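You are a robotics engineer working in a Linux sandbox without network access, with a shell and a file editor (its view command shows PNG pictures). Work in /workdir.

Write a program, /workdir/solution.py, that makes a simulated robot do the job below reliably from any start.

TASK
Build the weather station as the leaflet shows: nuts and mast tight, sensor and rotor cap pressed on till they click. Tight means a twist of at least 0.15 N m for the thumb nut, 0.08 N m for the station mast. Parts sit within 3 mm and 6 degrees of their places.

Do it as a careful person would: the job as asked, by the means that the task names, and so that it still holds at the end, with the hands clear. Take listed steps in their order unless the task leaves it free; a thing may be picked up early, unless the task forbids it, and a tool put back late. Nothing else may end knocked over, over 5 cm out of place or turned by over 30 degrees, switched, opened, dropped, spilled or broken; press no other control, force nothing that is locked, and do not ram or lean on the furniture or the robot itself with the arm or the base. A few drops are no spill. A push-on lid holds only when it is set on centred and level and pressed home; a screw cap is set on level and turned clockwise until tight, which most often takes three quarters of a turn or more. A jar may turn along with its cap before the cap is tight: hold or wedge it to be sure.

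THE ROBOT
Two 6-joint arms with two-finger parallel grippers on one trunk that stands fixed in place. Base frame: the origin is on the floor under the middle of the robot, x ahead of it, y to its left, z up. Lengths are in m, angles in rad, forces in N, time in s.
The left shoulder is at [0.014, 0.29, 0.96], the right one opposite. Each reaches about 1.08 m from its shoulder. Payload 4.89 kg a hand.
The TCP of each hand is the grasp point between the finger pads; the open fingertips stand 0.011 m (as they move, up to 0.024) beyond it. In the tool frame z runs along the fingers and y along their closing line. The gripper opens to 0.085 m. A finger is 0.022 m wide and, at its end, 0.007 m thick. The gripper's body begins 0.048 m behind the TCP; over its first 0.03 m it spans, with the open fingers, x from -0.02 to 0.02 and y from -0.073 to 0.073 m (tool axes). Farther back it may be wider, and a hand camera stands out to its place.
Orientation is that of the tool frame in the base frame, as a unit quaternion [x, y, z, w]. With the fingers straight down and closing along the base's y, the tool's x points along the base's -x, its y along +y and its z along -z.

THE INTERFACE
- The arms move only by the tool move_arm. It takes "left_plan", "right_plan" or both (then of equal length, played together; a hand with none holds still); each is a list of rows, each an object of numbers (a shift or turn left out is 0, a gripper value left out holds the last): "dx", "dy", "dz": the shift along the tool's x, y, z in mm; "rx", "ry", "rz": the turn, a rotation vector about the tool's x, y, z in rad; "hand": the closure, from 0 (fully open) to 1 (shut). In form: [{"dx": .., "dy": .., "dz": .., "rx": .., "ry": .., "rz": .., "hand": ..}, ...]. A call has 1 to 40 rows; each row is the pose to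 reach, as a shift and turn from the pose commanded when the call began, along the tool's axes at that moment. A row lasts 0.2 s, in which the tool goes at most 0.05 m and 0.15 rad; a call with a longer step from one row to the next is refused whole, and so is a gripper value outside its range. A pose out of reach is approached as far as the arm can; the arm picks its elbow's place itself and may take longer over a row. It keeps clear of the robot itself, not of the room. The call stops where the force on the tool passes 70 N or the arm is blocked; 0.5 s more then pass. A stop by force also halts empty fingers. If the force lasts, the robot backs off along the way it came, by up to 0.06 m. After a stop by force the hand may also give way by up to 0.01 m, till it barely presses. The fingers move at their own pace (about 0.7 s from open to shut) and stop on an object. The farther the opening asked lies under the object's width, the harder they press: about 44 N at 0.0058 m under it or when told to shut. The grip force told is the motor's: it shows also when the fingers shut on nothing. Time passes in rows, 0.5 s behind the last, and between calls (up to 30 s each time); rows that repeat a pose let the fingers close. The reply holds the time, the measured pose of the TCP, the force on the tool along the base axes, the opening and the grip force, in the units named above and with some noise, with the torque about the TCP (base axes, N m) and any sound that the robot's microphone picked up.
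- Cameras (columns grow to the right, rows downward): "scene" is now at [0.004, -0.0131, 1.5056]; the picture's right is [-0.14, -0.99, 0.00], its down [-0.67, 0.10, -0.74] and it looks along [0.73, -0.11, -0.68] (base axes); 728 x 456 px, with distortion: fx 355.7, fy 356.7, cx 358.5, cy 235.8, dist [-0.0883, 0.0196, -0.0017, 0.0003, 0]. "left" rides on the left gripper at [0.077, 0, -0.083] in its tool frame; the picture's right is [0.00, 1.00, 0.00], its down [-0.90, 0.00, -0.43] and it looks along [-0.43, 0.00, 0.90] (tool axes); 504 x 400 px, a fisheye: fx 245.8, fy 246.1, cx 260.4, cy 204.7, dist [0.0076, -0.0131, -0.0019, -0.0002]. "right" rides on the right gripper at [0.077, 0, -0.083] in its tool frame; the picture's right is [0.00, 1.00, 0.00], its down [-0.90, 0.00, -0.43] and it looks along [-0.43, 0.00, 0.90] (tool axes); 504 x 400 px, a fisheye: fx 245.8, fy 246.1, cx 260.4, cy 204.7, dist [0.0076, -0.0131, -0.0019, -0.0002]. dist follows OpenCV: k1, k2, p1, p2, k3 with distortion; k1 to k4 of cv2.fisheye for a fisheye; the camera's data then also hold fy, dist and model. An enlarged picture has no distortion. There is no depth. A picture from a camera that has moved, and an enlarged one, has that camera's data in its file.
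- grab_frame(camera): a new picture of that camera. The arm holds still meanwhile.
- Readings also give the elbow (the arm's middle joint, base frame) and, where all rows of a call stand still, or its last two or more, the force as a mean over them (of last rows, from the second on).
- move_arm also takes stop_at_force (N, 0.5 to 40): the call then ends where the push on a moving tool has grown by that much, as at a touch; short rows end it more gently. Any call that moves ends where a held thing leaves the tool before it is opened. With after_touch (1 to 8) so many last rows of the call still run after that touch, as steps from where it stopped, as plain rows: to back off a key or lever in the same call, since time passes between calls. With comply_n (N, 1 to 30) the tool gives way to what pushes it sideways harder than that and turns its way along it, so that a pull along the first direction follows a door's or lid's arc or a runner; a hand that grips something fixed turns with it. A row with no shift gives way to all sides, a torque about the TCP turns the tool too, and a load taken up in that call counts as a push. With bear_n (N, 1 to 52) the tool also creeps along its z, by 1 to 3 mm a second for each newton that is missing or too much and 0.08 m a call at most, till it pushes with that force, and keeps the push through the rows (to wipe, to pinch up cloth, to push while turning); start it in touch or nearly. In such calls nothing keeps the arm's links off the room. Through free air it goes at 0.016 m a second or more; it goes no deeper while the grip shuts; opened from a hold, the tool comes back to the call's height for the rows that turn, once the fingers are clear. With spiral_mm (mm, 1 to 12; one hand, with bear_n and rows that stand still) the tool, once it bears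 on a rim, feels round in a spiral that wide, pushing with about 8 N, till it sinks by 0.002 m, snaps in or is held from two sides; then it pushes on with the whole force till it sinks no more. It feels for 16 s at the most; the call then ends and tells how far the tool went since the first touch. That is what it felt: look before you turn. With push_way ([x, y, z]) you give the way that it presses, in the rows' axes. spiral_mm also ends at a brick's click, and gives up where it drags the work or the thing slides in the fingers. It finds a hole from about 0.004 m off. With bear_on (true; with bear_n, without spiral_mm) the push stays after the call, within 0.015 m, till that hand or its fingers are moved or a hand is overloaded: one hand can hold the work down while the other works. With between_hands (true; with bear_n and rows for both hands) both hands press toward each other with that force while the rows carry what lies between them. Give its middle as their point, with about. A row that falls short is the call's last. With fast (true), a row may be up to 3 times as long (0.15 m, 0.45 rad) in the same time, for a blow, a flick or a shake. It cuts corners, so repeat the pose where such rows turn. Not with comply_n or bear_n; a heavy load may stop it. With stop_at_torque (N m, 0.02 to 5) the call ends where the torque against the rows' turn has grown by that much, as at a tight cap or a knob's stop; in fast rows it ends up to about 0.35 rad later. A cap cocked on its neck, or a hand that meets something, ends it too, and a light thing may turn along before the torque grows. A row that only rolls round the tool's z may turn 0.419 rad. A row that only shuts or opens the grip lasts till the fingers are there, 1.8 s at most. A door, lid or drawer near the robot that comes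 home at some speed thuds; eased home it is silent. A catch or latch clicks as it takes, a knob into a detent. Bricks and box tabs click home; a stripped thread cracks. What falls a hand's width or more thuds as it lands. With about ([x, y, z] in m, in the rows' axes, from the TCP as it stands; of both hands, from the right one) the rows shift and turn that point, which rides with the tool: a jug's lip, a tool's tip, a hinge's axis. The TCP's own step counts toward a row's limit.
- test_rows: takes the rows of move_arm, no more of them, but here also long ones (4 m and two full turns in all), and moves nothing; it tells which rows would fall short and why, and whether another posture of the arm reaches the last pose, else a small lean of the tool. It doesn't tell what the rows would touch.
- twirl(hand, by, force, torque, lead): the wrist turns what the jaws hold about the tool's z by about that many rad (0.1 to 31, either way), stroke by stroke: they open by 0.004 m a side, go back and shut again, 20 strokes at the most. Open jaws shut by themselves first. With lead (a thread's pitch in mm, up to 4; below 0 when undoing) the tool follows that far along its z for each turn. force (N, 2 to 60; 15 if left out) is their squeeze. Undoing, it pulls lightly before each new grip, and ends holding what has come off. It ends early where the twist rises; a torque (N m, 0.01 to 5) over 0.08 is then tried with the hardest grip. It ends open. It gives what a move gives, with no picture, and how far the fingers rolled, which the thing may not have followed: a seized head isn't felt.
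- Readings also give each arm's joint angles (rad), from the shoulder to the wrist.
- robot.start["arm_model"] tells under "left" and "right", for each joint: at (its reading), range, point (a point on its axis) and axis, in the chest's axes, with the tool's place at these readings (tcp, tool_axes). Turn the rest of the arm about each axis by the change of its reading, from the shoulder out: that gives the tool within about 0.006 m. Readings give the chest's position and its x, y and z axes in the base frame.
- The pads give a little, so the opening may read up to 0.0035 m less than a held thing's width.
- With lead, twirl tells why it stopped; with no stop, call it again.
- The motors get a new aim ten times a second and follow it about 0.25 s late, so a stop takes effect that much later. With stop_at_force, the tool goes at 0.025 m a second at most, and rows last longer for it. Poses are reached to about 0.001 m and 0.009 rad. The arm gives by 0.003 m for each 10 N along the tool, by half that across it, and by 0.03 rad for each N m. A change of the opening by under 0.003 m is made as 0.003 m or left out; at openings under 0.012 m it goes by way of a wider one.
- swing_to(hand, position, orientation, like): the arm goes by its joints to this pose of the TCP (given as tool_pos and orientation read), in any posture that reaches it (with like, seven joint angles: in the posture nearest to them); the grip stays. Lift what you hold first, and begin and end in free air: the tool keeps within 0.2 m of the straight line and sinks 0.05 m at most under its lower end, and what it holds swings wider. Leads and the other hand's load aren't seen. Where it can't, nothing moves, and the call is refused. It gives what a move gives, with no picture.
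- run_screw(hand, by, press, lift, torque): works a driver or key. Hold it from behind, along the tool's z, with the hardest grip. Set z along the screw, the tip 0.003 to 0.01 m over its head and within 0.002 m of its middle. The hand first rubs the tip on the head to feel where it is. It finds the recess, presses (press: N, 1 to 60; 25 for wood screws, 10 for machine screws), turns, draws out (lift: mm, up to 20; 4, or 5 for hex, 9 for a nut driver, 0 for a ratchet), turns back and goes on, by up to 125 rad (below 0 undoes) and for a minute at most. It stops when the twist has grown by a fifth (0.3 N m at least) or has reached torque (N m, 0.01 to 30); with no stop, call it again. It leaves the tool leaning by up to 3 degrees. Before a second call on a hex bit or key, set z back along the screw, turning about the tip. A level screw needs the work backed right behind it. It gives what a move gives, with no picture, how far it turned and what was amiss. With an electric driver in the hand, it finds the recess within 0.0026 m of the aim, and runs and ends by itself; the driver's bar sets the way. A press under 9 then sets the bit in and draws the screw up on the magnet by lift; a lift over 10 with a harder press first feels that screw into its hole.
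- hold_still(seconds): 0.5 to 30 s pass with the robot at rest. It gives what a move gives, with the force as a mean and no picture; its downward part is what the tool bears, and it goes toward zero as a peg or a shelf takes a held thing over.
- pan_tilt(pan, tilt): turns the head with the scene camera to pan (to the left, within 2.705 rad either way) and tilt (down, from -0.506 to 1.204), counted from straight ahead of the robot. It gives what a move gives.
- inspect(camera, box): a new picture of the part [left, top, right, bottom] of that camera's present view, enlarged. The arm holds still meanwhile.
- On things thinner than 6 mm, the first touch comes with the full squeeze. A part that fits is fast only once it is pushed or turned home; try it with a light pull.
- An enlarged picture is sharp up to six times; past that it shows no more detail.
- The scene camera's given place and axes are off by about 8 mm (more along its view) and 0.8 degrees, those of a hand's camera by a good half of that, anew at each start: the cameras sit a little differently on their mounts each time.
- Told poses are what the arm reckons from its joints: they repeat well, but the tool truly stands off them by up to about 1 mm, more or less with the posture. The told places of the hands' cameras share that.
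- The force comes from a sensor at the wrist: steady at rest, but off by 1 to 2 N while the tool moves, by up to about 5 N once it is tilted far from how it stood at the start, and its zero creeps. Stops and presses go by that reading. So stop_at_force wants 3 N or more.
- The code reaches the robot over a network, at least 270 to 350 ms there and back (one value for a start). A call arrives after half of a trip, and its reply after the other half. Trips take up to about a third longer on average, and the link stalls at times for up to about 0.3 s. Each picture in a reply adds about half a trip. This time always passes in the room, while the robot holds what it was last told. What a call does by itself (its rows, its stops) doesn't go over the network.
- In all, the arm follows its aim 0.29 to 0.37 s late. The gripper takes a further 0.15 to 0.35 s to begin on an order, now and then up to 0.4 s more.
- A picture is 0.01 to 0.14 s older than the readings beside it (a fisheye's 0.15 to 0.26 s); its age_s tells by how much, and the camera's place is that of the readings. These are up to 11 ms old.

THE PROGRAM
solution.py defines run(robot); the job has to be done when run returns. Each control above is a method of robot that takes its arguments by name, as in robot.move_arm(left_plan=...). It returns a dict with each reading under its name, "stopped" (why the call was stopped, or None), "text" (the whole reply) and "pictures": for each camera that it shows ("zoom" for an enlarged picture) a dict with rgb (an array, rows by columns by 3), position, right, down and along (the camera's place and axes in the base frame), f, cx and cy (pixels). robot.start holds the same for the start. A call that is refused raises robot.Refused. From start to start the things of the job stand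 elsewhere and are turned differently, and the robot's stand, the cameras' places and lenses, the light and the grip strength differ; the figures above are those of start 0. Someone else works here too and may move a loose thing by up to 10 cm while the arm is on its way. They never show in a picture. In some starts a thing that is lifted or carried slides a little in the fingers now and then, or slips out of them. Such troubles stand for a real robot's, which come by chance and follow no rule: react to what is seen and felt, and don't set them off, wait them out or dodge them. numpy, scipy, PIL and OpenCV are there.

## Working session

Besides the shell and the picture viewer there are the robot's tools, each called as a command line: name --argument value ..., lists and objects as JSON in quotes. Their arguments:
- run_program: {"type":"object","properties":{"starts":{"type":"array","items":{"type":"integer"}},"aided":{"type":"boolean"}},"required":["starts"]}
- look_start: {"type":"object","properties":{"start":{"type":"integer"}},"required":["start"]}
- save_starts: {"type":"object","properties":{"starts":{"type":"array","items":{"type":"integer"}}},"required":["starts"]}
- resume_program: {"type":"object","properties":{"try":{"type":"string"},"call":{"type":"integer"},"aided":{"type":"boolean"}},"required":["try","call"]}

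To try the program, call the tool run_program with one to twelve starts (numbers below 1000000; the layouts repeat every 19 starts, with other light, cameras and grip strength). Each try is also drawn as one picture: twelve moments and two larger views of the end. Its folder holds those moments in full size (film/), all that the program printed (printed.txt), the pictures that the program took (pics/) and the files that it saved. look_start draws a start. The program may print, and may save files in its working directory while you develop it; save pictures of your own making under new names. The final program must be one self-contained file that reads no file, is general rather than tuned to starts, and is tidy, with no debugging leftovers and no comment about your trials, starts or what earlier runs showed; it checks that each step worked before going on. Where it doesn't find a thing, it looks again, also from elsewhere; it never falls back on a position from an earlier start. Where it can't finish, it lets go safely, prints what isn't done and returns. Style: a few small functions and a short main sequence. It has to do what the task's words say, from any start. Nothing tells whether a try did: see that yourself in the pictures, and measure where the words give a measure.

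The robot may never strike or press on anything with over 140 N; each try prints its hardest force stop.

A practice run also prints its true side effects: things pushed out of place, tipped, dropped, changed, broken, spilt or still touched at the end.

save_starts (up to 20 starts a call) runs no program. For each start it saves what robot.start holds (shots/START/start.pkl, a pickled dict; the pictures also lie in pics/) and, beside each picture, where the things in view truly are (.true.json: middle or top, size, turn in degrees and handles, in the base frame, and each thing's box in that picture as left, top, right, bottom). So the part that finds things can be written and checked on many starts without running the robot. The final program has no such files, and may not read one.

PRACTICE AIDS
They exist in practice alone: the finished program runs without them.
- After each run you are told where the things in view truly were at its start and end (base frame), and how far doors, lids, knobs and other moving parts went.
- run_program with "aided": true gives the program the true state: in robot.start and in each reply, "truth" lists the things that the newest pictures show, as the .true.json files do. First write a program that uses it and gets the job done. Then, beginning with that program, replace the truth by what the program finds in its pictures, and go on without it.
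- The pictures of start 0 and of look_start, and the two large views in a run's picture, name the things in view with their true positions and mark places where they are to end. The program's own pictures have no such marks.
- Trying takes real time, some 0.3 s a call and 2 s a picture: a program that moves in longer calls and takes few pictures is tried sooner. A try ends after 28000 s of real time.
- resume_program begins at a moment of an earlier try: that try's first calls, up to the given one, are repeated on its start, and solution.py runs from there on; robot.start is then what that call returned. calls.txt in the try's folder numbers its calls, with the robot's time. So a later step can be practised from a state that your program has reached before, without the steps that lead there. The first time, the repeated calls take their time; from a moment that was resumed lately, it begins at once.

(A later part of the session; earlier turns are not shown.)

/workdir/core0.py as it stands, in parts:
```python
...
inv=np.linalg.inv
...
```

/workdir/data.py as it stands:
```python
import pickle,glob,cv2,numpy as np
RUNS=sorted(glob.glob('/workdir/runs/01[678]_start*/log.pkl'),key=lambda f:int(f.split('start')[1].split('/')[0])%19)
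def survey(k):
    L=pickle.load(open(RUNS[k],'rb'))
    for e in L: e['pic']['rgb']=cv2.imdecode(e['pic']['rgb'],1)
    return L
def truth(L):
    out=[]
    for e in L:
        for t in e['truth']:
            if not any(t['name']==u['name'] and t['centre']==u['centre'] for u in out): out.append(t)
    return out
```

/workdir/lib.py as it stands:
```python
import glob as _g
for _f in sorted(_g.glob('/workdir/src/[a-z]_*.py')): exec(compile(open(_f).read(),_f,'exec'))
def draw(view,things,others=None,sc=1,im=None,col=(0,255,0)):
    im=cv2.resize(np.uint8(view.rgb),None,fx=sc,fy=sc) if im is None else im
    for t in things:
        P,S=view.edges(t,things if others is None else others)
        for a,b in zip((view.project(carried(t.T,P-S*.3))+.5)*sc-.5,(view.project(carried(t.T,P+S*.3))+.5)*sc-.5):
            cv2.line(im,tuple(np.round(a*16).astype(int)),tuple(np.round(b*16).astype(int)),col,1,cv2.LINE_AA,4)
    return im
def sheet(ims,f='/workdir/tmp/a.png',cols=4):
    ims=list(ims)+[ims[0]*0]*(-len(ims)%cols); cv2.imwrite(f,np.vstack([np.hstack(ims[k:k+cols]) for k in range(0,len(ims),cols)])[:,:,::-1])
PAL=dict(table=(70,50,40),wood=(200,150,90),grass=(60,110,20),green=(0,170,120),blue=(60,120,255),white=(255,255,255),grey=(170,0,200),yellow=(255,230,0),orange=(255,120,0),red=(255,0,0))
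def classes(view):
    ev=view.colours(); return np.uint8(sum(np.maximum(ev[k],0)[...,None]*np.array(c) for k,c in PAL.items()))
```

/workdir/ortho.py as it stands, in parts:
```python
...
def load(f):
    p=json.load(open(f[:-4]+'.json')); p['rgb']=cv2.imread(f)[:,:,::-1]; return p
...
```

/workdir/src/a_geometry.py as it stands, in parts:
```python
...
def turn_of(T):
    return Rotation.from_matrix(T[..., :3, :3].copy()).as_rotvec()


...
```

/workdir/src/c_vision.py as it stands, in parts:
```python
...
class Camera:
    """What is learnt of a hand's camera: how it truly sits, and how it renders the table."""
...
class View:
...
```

View /workdir/tmp/a.png

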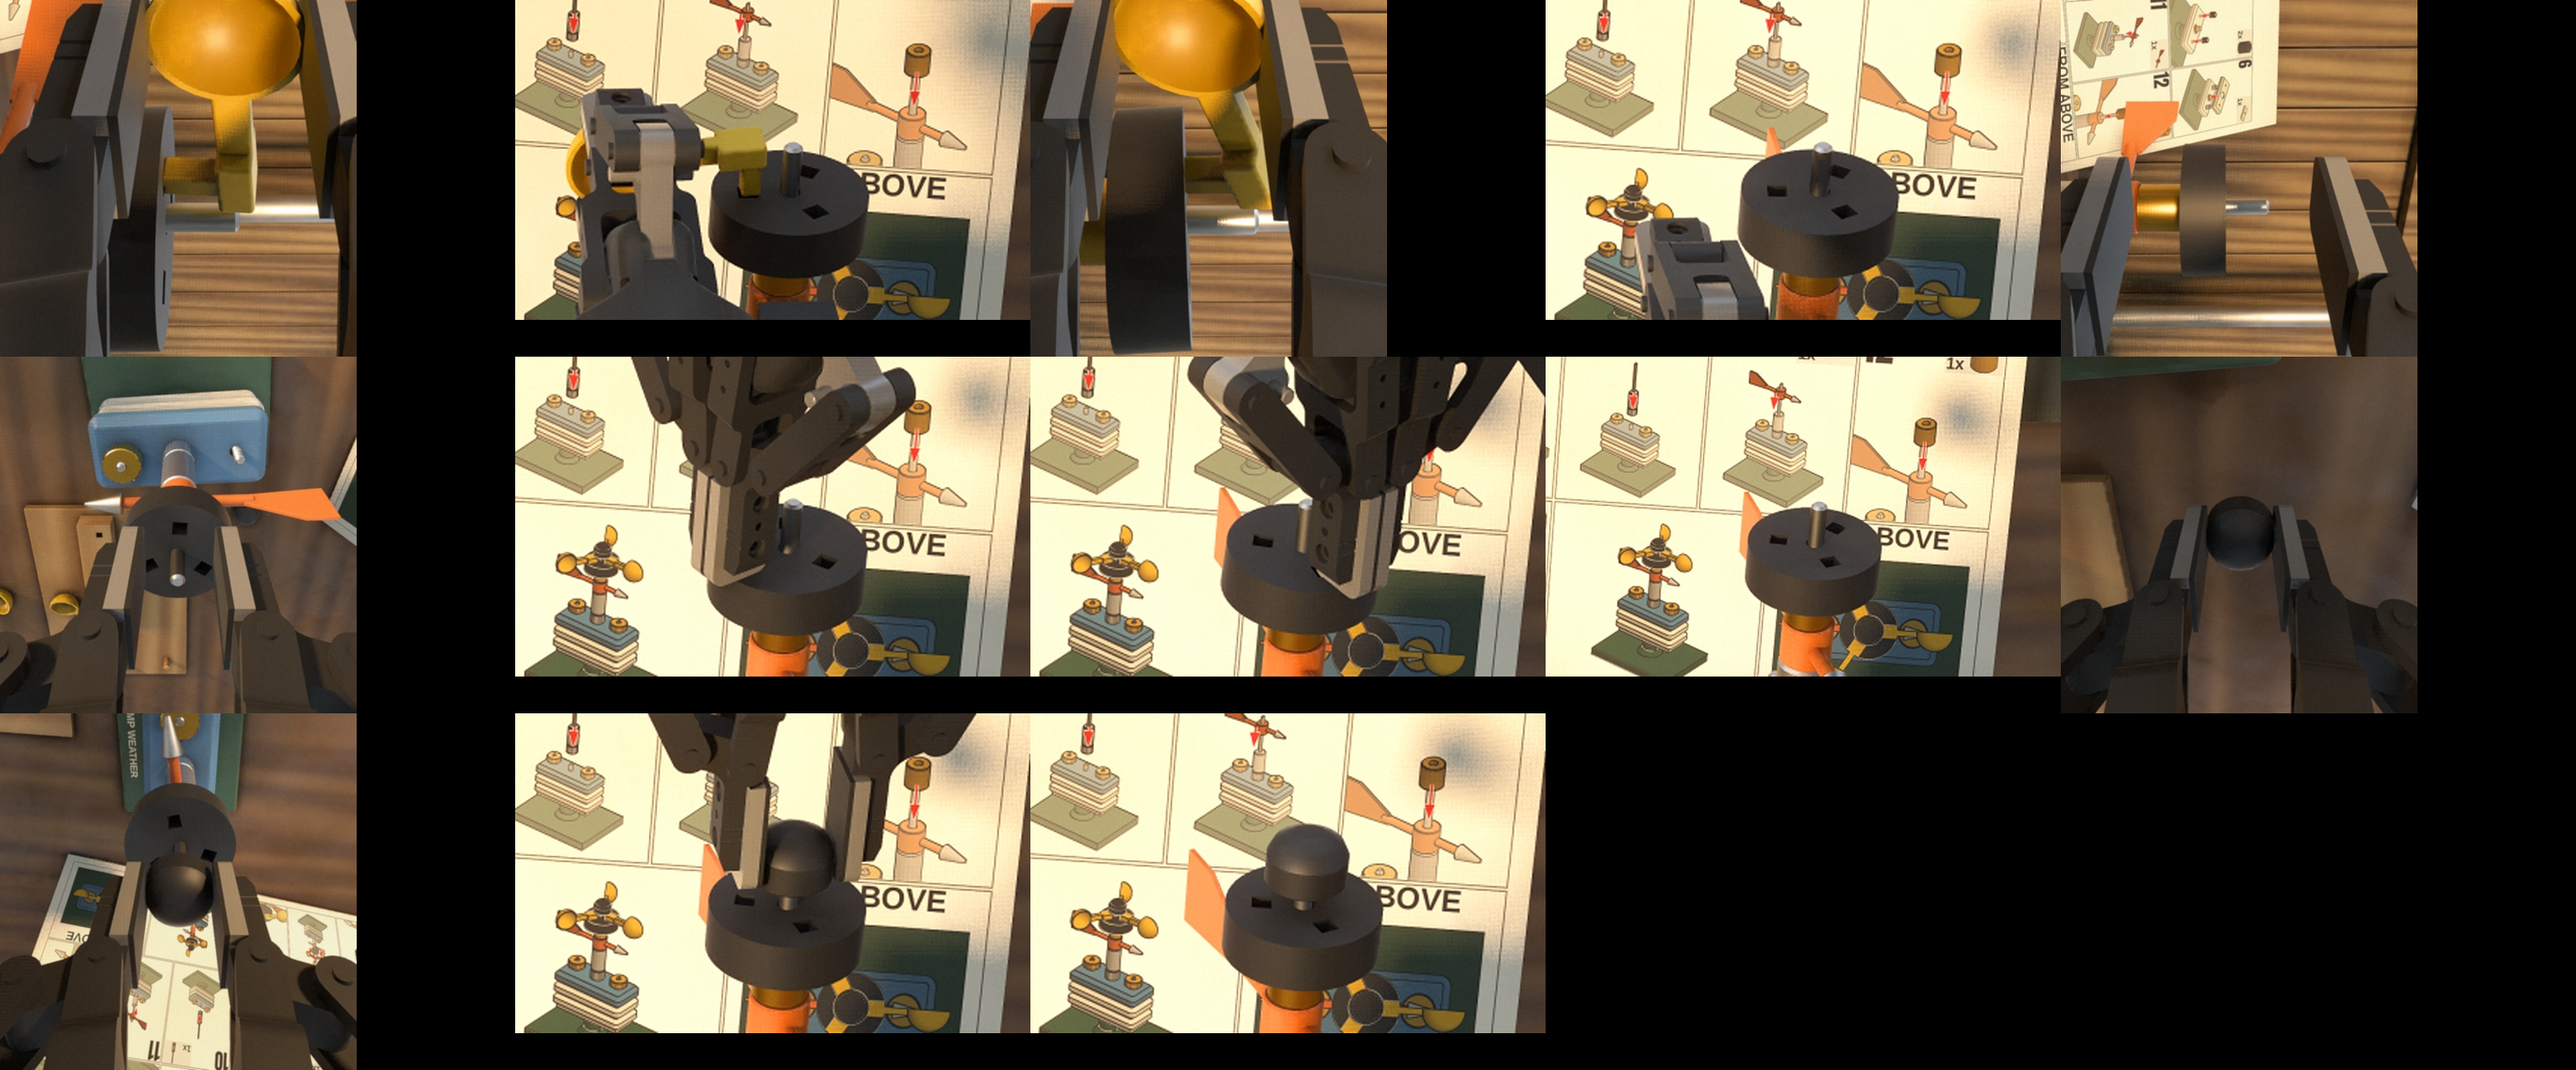

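View /workdir/tmp/b.png

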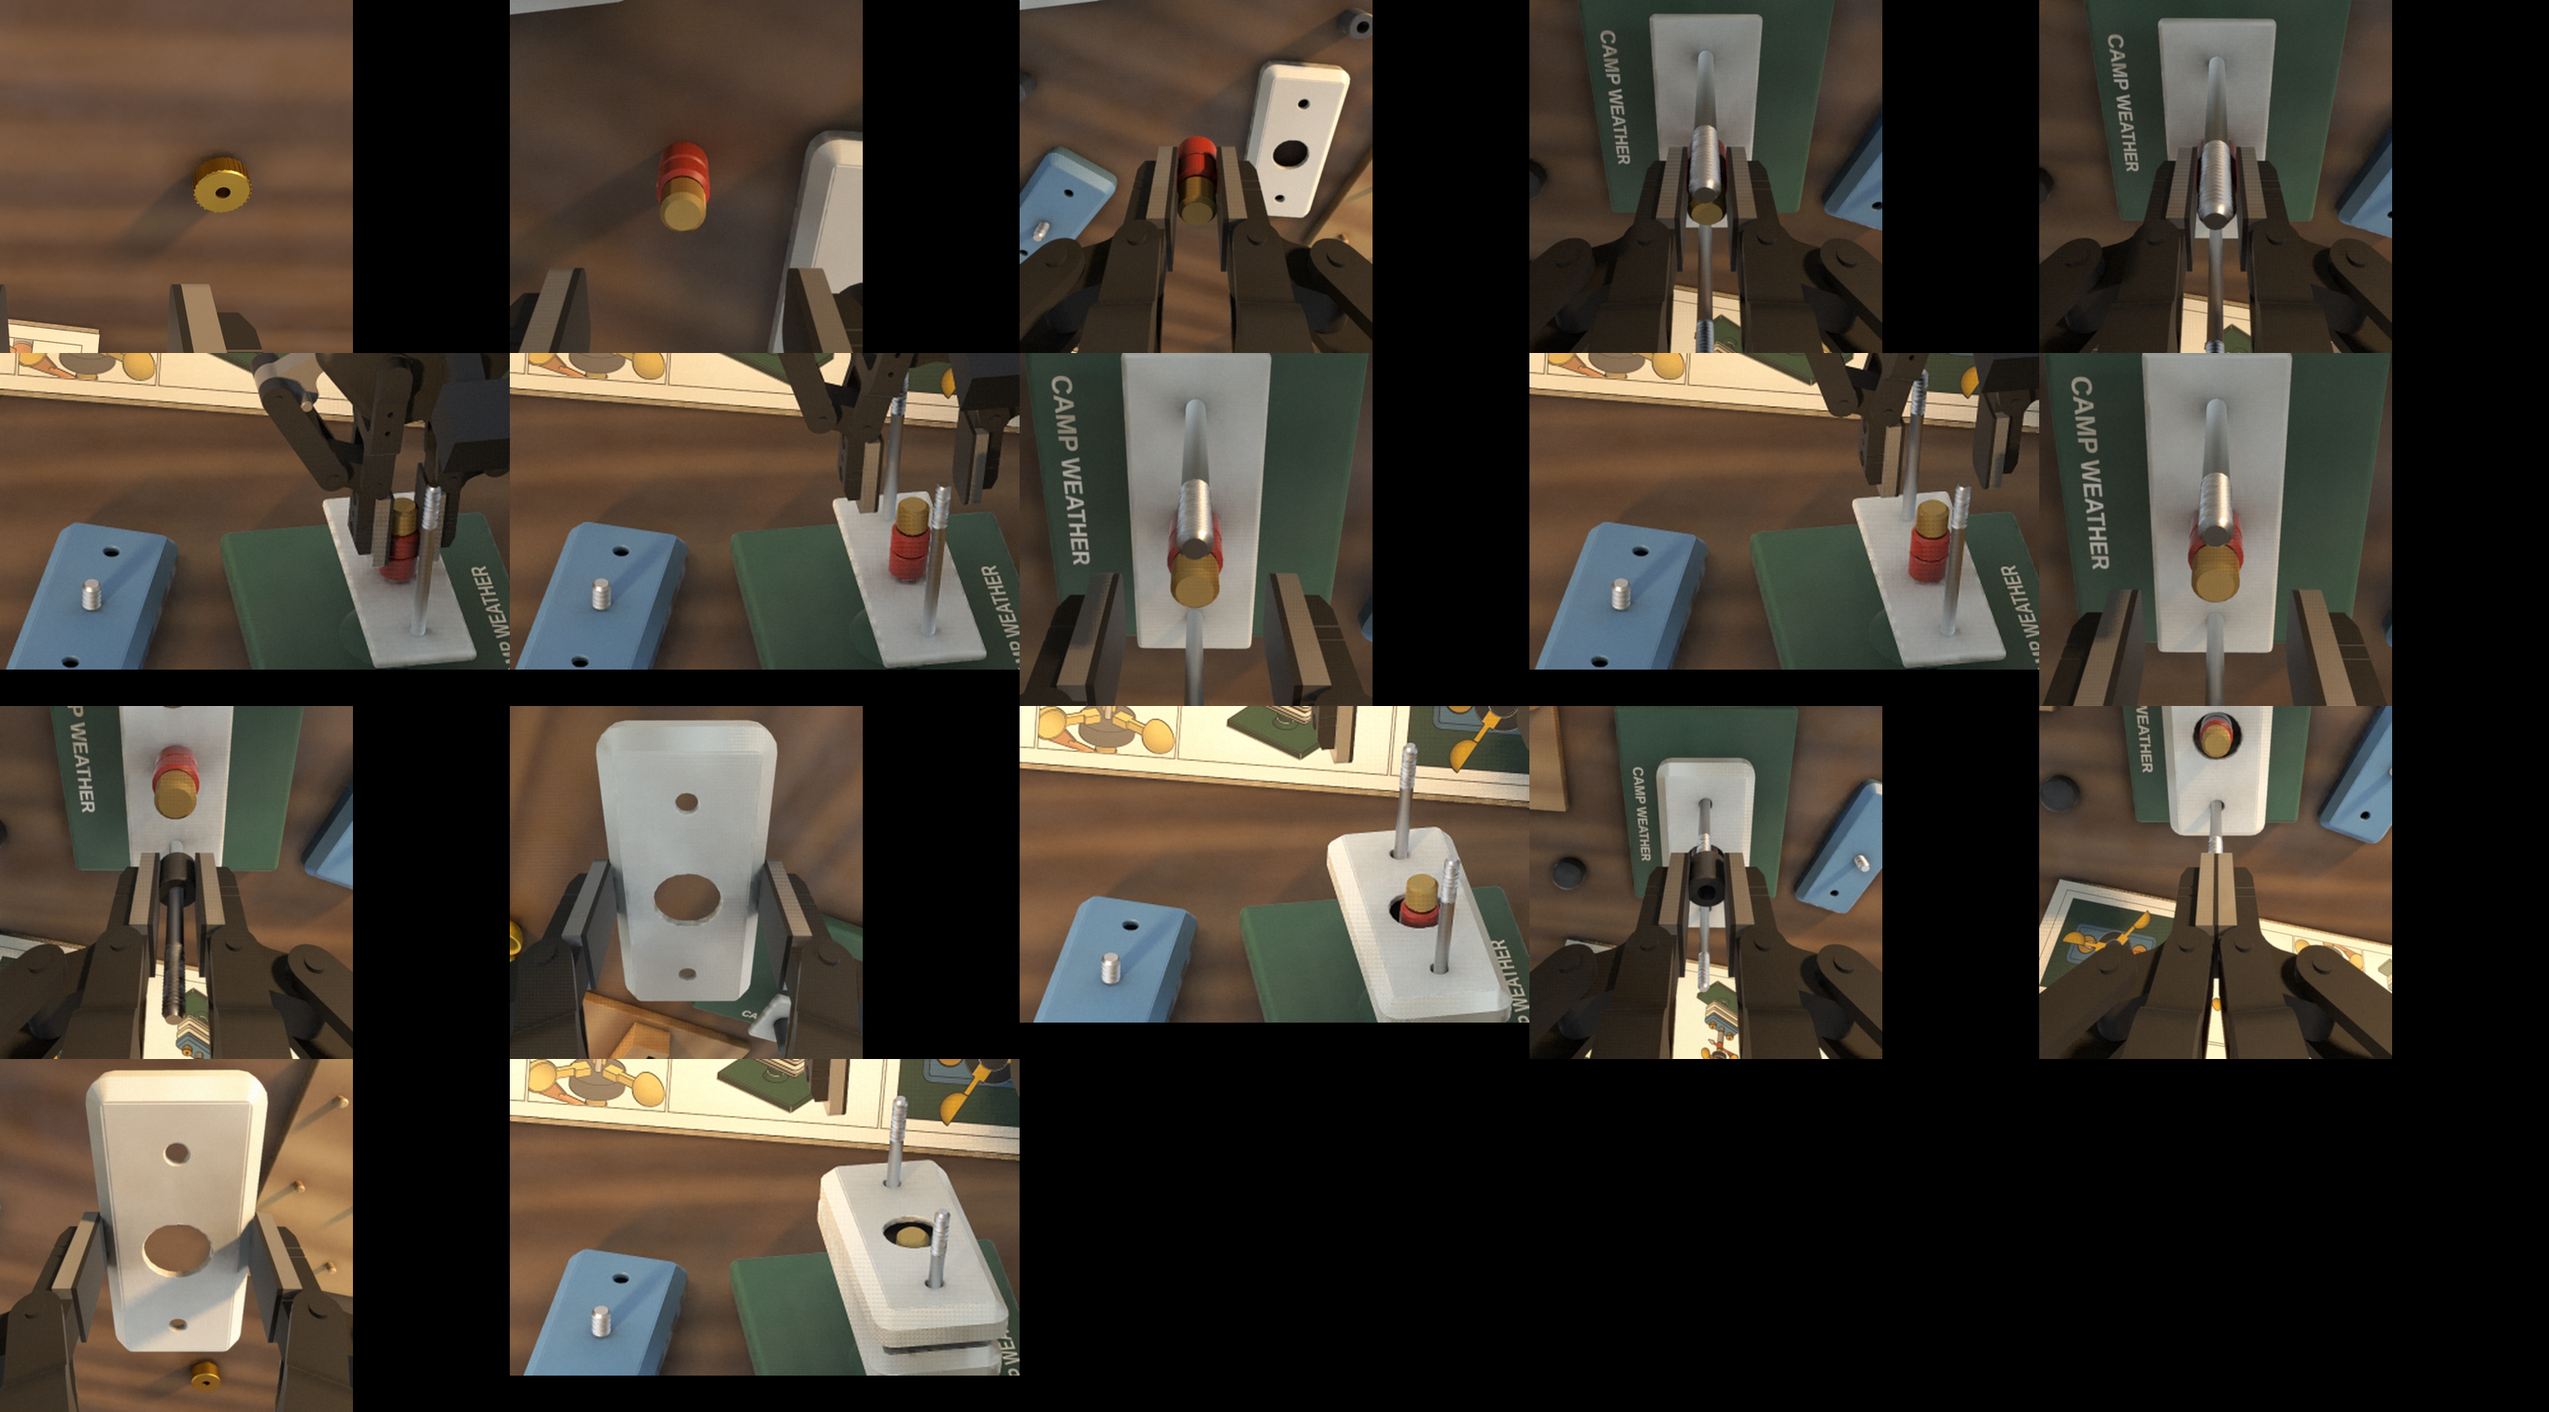

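```bash
cd /workdir && cat > t11.py <<'E'
from t4 import *
L=survey(0)
for e in L[:14]:
    T=e['T'].copy(); T[:3,3]*=1000; v=View(e['pic'],Camera()); M=inv(T)@v.told
    print(e['name'],M[:3,3],turn_of(M),v.f,v.centre,v.size,e['box'])
good=pickle.load(open('tmp/good.pkl','rb'))
print(type(good), list(good.keys())[:3] if hasattr(good,'keys') else len(good))
for k in range(19):
    g=good[k]
    f=[T for kind,T in g if kind=='foot'][0]
    tr=[t for t in truth(survey(k)) if 'foot' in t['name']][0]
    va=[T for kind,T in g if kind=='vane']
    print(k,len(g),f[:2,3].round(),'yaw',tr['yaw'],'dR',norm(f[:2,3]-[60,-420]).round(),'vane',[(T[2,2].round(2),T[:2,3].round()) for T in va])
E
python3 t11.py
```

```text
wide [ 76.95  -0.02 -82.68] [-0.35 -0.35  1.54] 385.0 [251.6 447.5] [504 504] [148, 10, 373, 231]
wide [ 76.93  -0.61 -82.55] [-0.35 -0.35  1.54] 383.5 [248.9 449.9] [504 504] [149, 9, 374, 230]
tile [ 77.04  -0.17 -82.71] [-0.35 -0.35  1.54] 565.3 [254.7 424.7] [504 504] [169, 55, 350, 234]
tile [ 76.69  -0.31 -82.99] [-0.35 -0.35  1.54] 565.3 [251.4 424.6] [504 504] [170, 55, 351, 234]
tile [ 76.61   0.07 -82.79] [-0.35 -0.35  1.54] 570.1 [253.2 422.8] [504 504] [170, 56, 350, 235]
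tile [ 76.93  -0.58 -81.9 ] [-0.35 -0.35  1.54] 570.1 [253.2 422.8] [504 504] [170, 56, 350, 235]
tile [ 76.85  -0.57 -82.63] [-0.35 -0.35  1.54] 563.9 [248.3 427.5] [504 504] [171, 54, 352, 233]
tile [ 75.94  -0.83 -82.86] [-0.35 -0.35  1.54] 563.9 [254.7 427.5] [504 504] [169, 54, 350, 233]
cal [ 76.73   0.49 -82.34] [-0.35 -0.35  1.54] 834.1 [253.4 387.3] [504 504] [192, 101, 328, 237]
cal [ 76.39   0.14 -82.01] [-0.35 -0.35  1.54] 834.1 [253.4 387.3] [504 504] [192, 101, 328, 237]
cal [ 77.44  -0.05 -82.23] [-0.35 -0.35  1.54] 833.4 [257.2 387.4] [504 504] [191, 101, 327, 237]
cal [ 76.94   0.1  -83.06] [-0.35 -0.35  1.54] 835.6 [253.4 380. ] [504 504] [192, 103, 328, 239]
wide [ 76.73   0.15 -82.66] [-0.35 -0.35  1.54] 385.0 [254.3 446.9] [504 504] [147, 10, 372, 232]
tile [ 76.65   0.15 -82.68] [-0.35 -0.35  1.54] 562.6 [248.3 428.8] [504 504] [171, 53, 352, 233]
<class 'dict'> [0, 1, 2]
0 23 [ 877. -193.] yaw 4.0 dR 848.0 vane [(np.float64(1.0), array([ 981., -417.]))]
1 23 [ 689. -129.] yaw -97.0 dR 693.0 vane [(np.float64(1.0), array([999., -74.]))]
2 24 [ 709. -157.] yaw -166.0 dR 700.0 vane [(np.float64(1.0), array([ 933., -240.]))]
3 22 [ 868. -176.] yaw -86.0 dR 844.0 vane [(np.float64(1.0), array([ 955., -517.]))]
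4 23 [ 960. -160.] yaw 131.0 dR 937.0 vane [(np.float64(1.0), array([ 724., -353.]))]
5 24 [ 838. -168.] yaw -179.0 dR 817.0 vane [(np.float64(1.0), array([ 767., -297.]))]
6 23 [ 819. -130.] yaw -88.0 dR 813.0 vane [(np.float64(1.0), array([ 674., -388.]))]
7 24 [ 907. -269.] yaw -4.0 dR 860.0 vane [(np.float64(1.0), array([ 693., -323.]))]
8 24 [ 840. -200.] yaw -90.0 dR 811.0 vane [(np.float64(0.03), array([ 984., -241.]))]
9 24 [ 887. -151.] yaw -91.0 dR 870.0 vane [(np.float64(1.0), array([ 919., -331.]))]
10 24 [ 812. -128.] yaw 7.0 dR 807.0 vane [(np.float64(1.0), array([ 984., -261.]))]
11 24 [ 952. -194.] yaw 160.0 dR 920.0 vane [(np.float64(1.0), array([ 769., -471.]))]
12 24 [ 855. -174.] yaw 168.0 dR 832.0 vane [(np.float64(1.0), array([ 659., -259.]))]
13 24 [ 938. -220.] yaw 171.0 dR 901.0 vane [(np.float64(1.0), array([ 786., -614.]))]
14 24 [839. -70.] yaw 83.0 dR 854.0 vane [(np.float64(1.0), array([ 968., -216.]))]
15 22 [ 784. -153.] yaw -90.0 dR 771.0 vane [(np.float64(1.0), array([ 924., -184.]))]
16 22 [ 790. -235.] yaw 13.0 dR 753.0 vane [(np.float64(1.0), array([ 993., -363.]))]
17 24 [ 849. -197.] yaw -92.0 dR 820.0 vane [(np.float64(1.0), array([1000., -468.]))]
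18 23 [ 918. -244.] yaw 160.0 dR 876.0 vane [(np.float64(1.0), array([ 890., -538.]))]
```

```bash
cd /workdir && grep -h -i "twirl" runs/01[1-4]_start19/printed.txt | cut -c1-420 | sort | uniq | head -12; grep -h -i "spiral\|since the first" runs/0*/printed.txt | cut -c1-300 | sed 's/\[[^]]*\]//g; s/w=[0-9.,]*//' | sort | uniq -c | sort -rn | head; grep -h "left the tool" runs/0*/printed.txt | head -3; grep -h "heard\|stopped" runs/01[34]_start19/solution.py | head; python3 - <<'E'
import pickle
s=pickle.load(open('shots/0/start.pkl','rb')); print({k:(type(v).__name__, v if not isinstance(v,(dict,str)) else '') for k,v in s.items()})
E
```

```text
[142 twirl] w=0.0405,0.0 fingers rolled: 0.0 | strokes: 0 | stopped: the jaws are shut, and hold nothing
[17 twirl] w=0.0405,0.0359 fingers rolled: 18.326 | strokes: 7
[19 twirl] w=0.0405,0.0359 fingers rolled: 15.708 | strokes: 6
[21 twirl] w=0.0405,0.0359 fingers rolled: 3.944 | strokes: 4 | stopped: the twist at the wrist rose to the torque asked for
[39 twirl] w=0.0405,0.0127 fingers rolled: 18.326 | strokes: 7
[41 twirl] w=0.0405,0.0127 fingers rolled: 3.77 | strokes: 5 | stopped: it turns too hard, or the strokes slip, at about 0.10 N m
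      5   the right tool went since the first touch:  | stopped in row 3 (right hand): it sank and bears again, or is held from two sides; the commanded pose is now the measured one
      3   the right tool went since the first touch: 
      2 the right tool went since the first touch: 
      1 spiral    0.0315 1069.1
      1   g=0.1,35.9 the right tool went since the first touch:  
      1   g=0.1,29.6 the right tool went since the first touch:  | stopped in row 5 (right hand): it sank and bears again, or is held from two sides; the commanded pose is now the measured one ['the right tool went since the first touch', 'stopped in
      1   g=0.0,37.5 the right tool went since the first touch:  | stopped in row 5 (right hand): it sank and bears again, or is held from two sides; the commanded pose is now the measured one ['the right tool went since the first touch', 'stopped in r
[3 move_arm t=112.6] w=0.03,0.0 g=0.1,35.1 heard: thud | stopped in row 5 (right hand): the held thing left the tool; the commanded pose is now the measured one ['heard', 'stopped in row 5 (right hand)']
[8 move_arm] w=0.0,0.03 stopped in row 3 (left hand): the held thing left the tool; the commanded pose is now the measured one
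    if r['stopped']: print('pick stop',r['stopped'],A.T[:3,3]-T[:3,3])
        if r['stopped']: break
    if r['stopped']: print('pick stop',r['stopped'],A.T[:3,3]-T[:3,3])
        if r['stopped']: break
{'stopped': ('NoneType', None), 'text': ('str', ''), 't': ('float', 0.0), 'left_tool_pos': ('list', [0.5506, 0.1056, 1.0548]), 'left_orientation': ('list', [0.0, 1.0, -0.001, 0.001]), 'left_ft_force': ('list', [0.0, 0.0, 0.0]), 'left_wrist_torque': ('list', [0.0, 0.0, 0.0]), 'left_width': ('float', 0.0851), 'left_finger_force': ('float', 0.2), 'left_joint angles': ('list', [0.337, 0.197, 0.0, 1.58, 1.777, 1.571, 0.339]), 'left_elbow': ('list', [0.1361, 0.386, 1.3771]), 'right_tool_pos': ('list', [0.5372, -0.4073, 1.0494]), 'right_orientation': ('list', [0.0, 1.0, -0.001, 0.0]), 'right_ft_force': ('list', [0.0, 0.0, 0.0]), 'right_wrist_torque': ('list', [0.0, 0.0, 0.0]), 'right_width': ('float', 0.0851), 'right_finger_force': ('float', 0.1), 'right_joint angles': ('list', [-0.258, -0.054, 0.0, 1.864, 1.812, 1.573, -0.258]), 'right_elbow': ('list', [0.0399, -0.407, 1.3841]), 'chest position': ('list', [-0.0001, -0.0, 0.9601]), 'chest axes': ('list', [[1.0, 0.0, 0.0], [0.0, 1.0, 0.0], [0.0, 0.0, 1.0]]), 'head pan, tilt': ('list', [-0.143, 0.742]), 'pictures': ('dict', ''), 'arm_model': ('dict', '')}
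```

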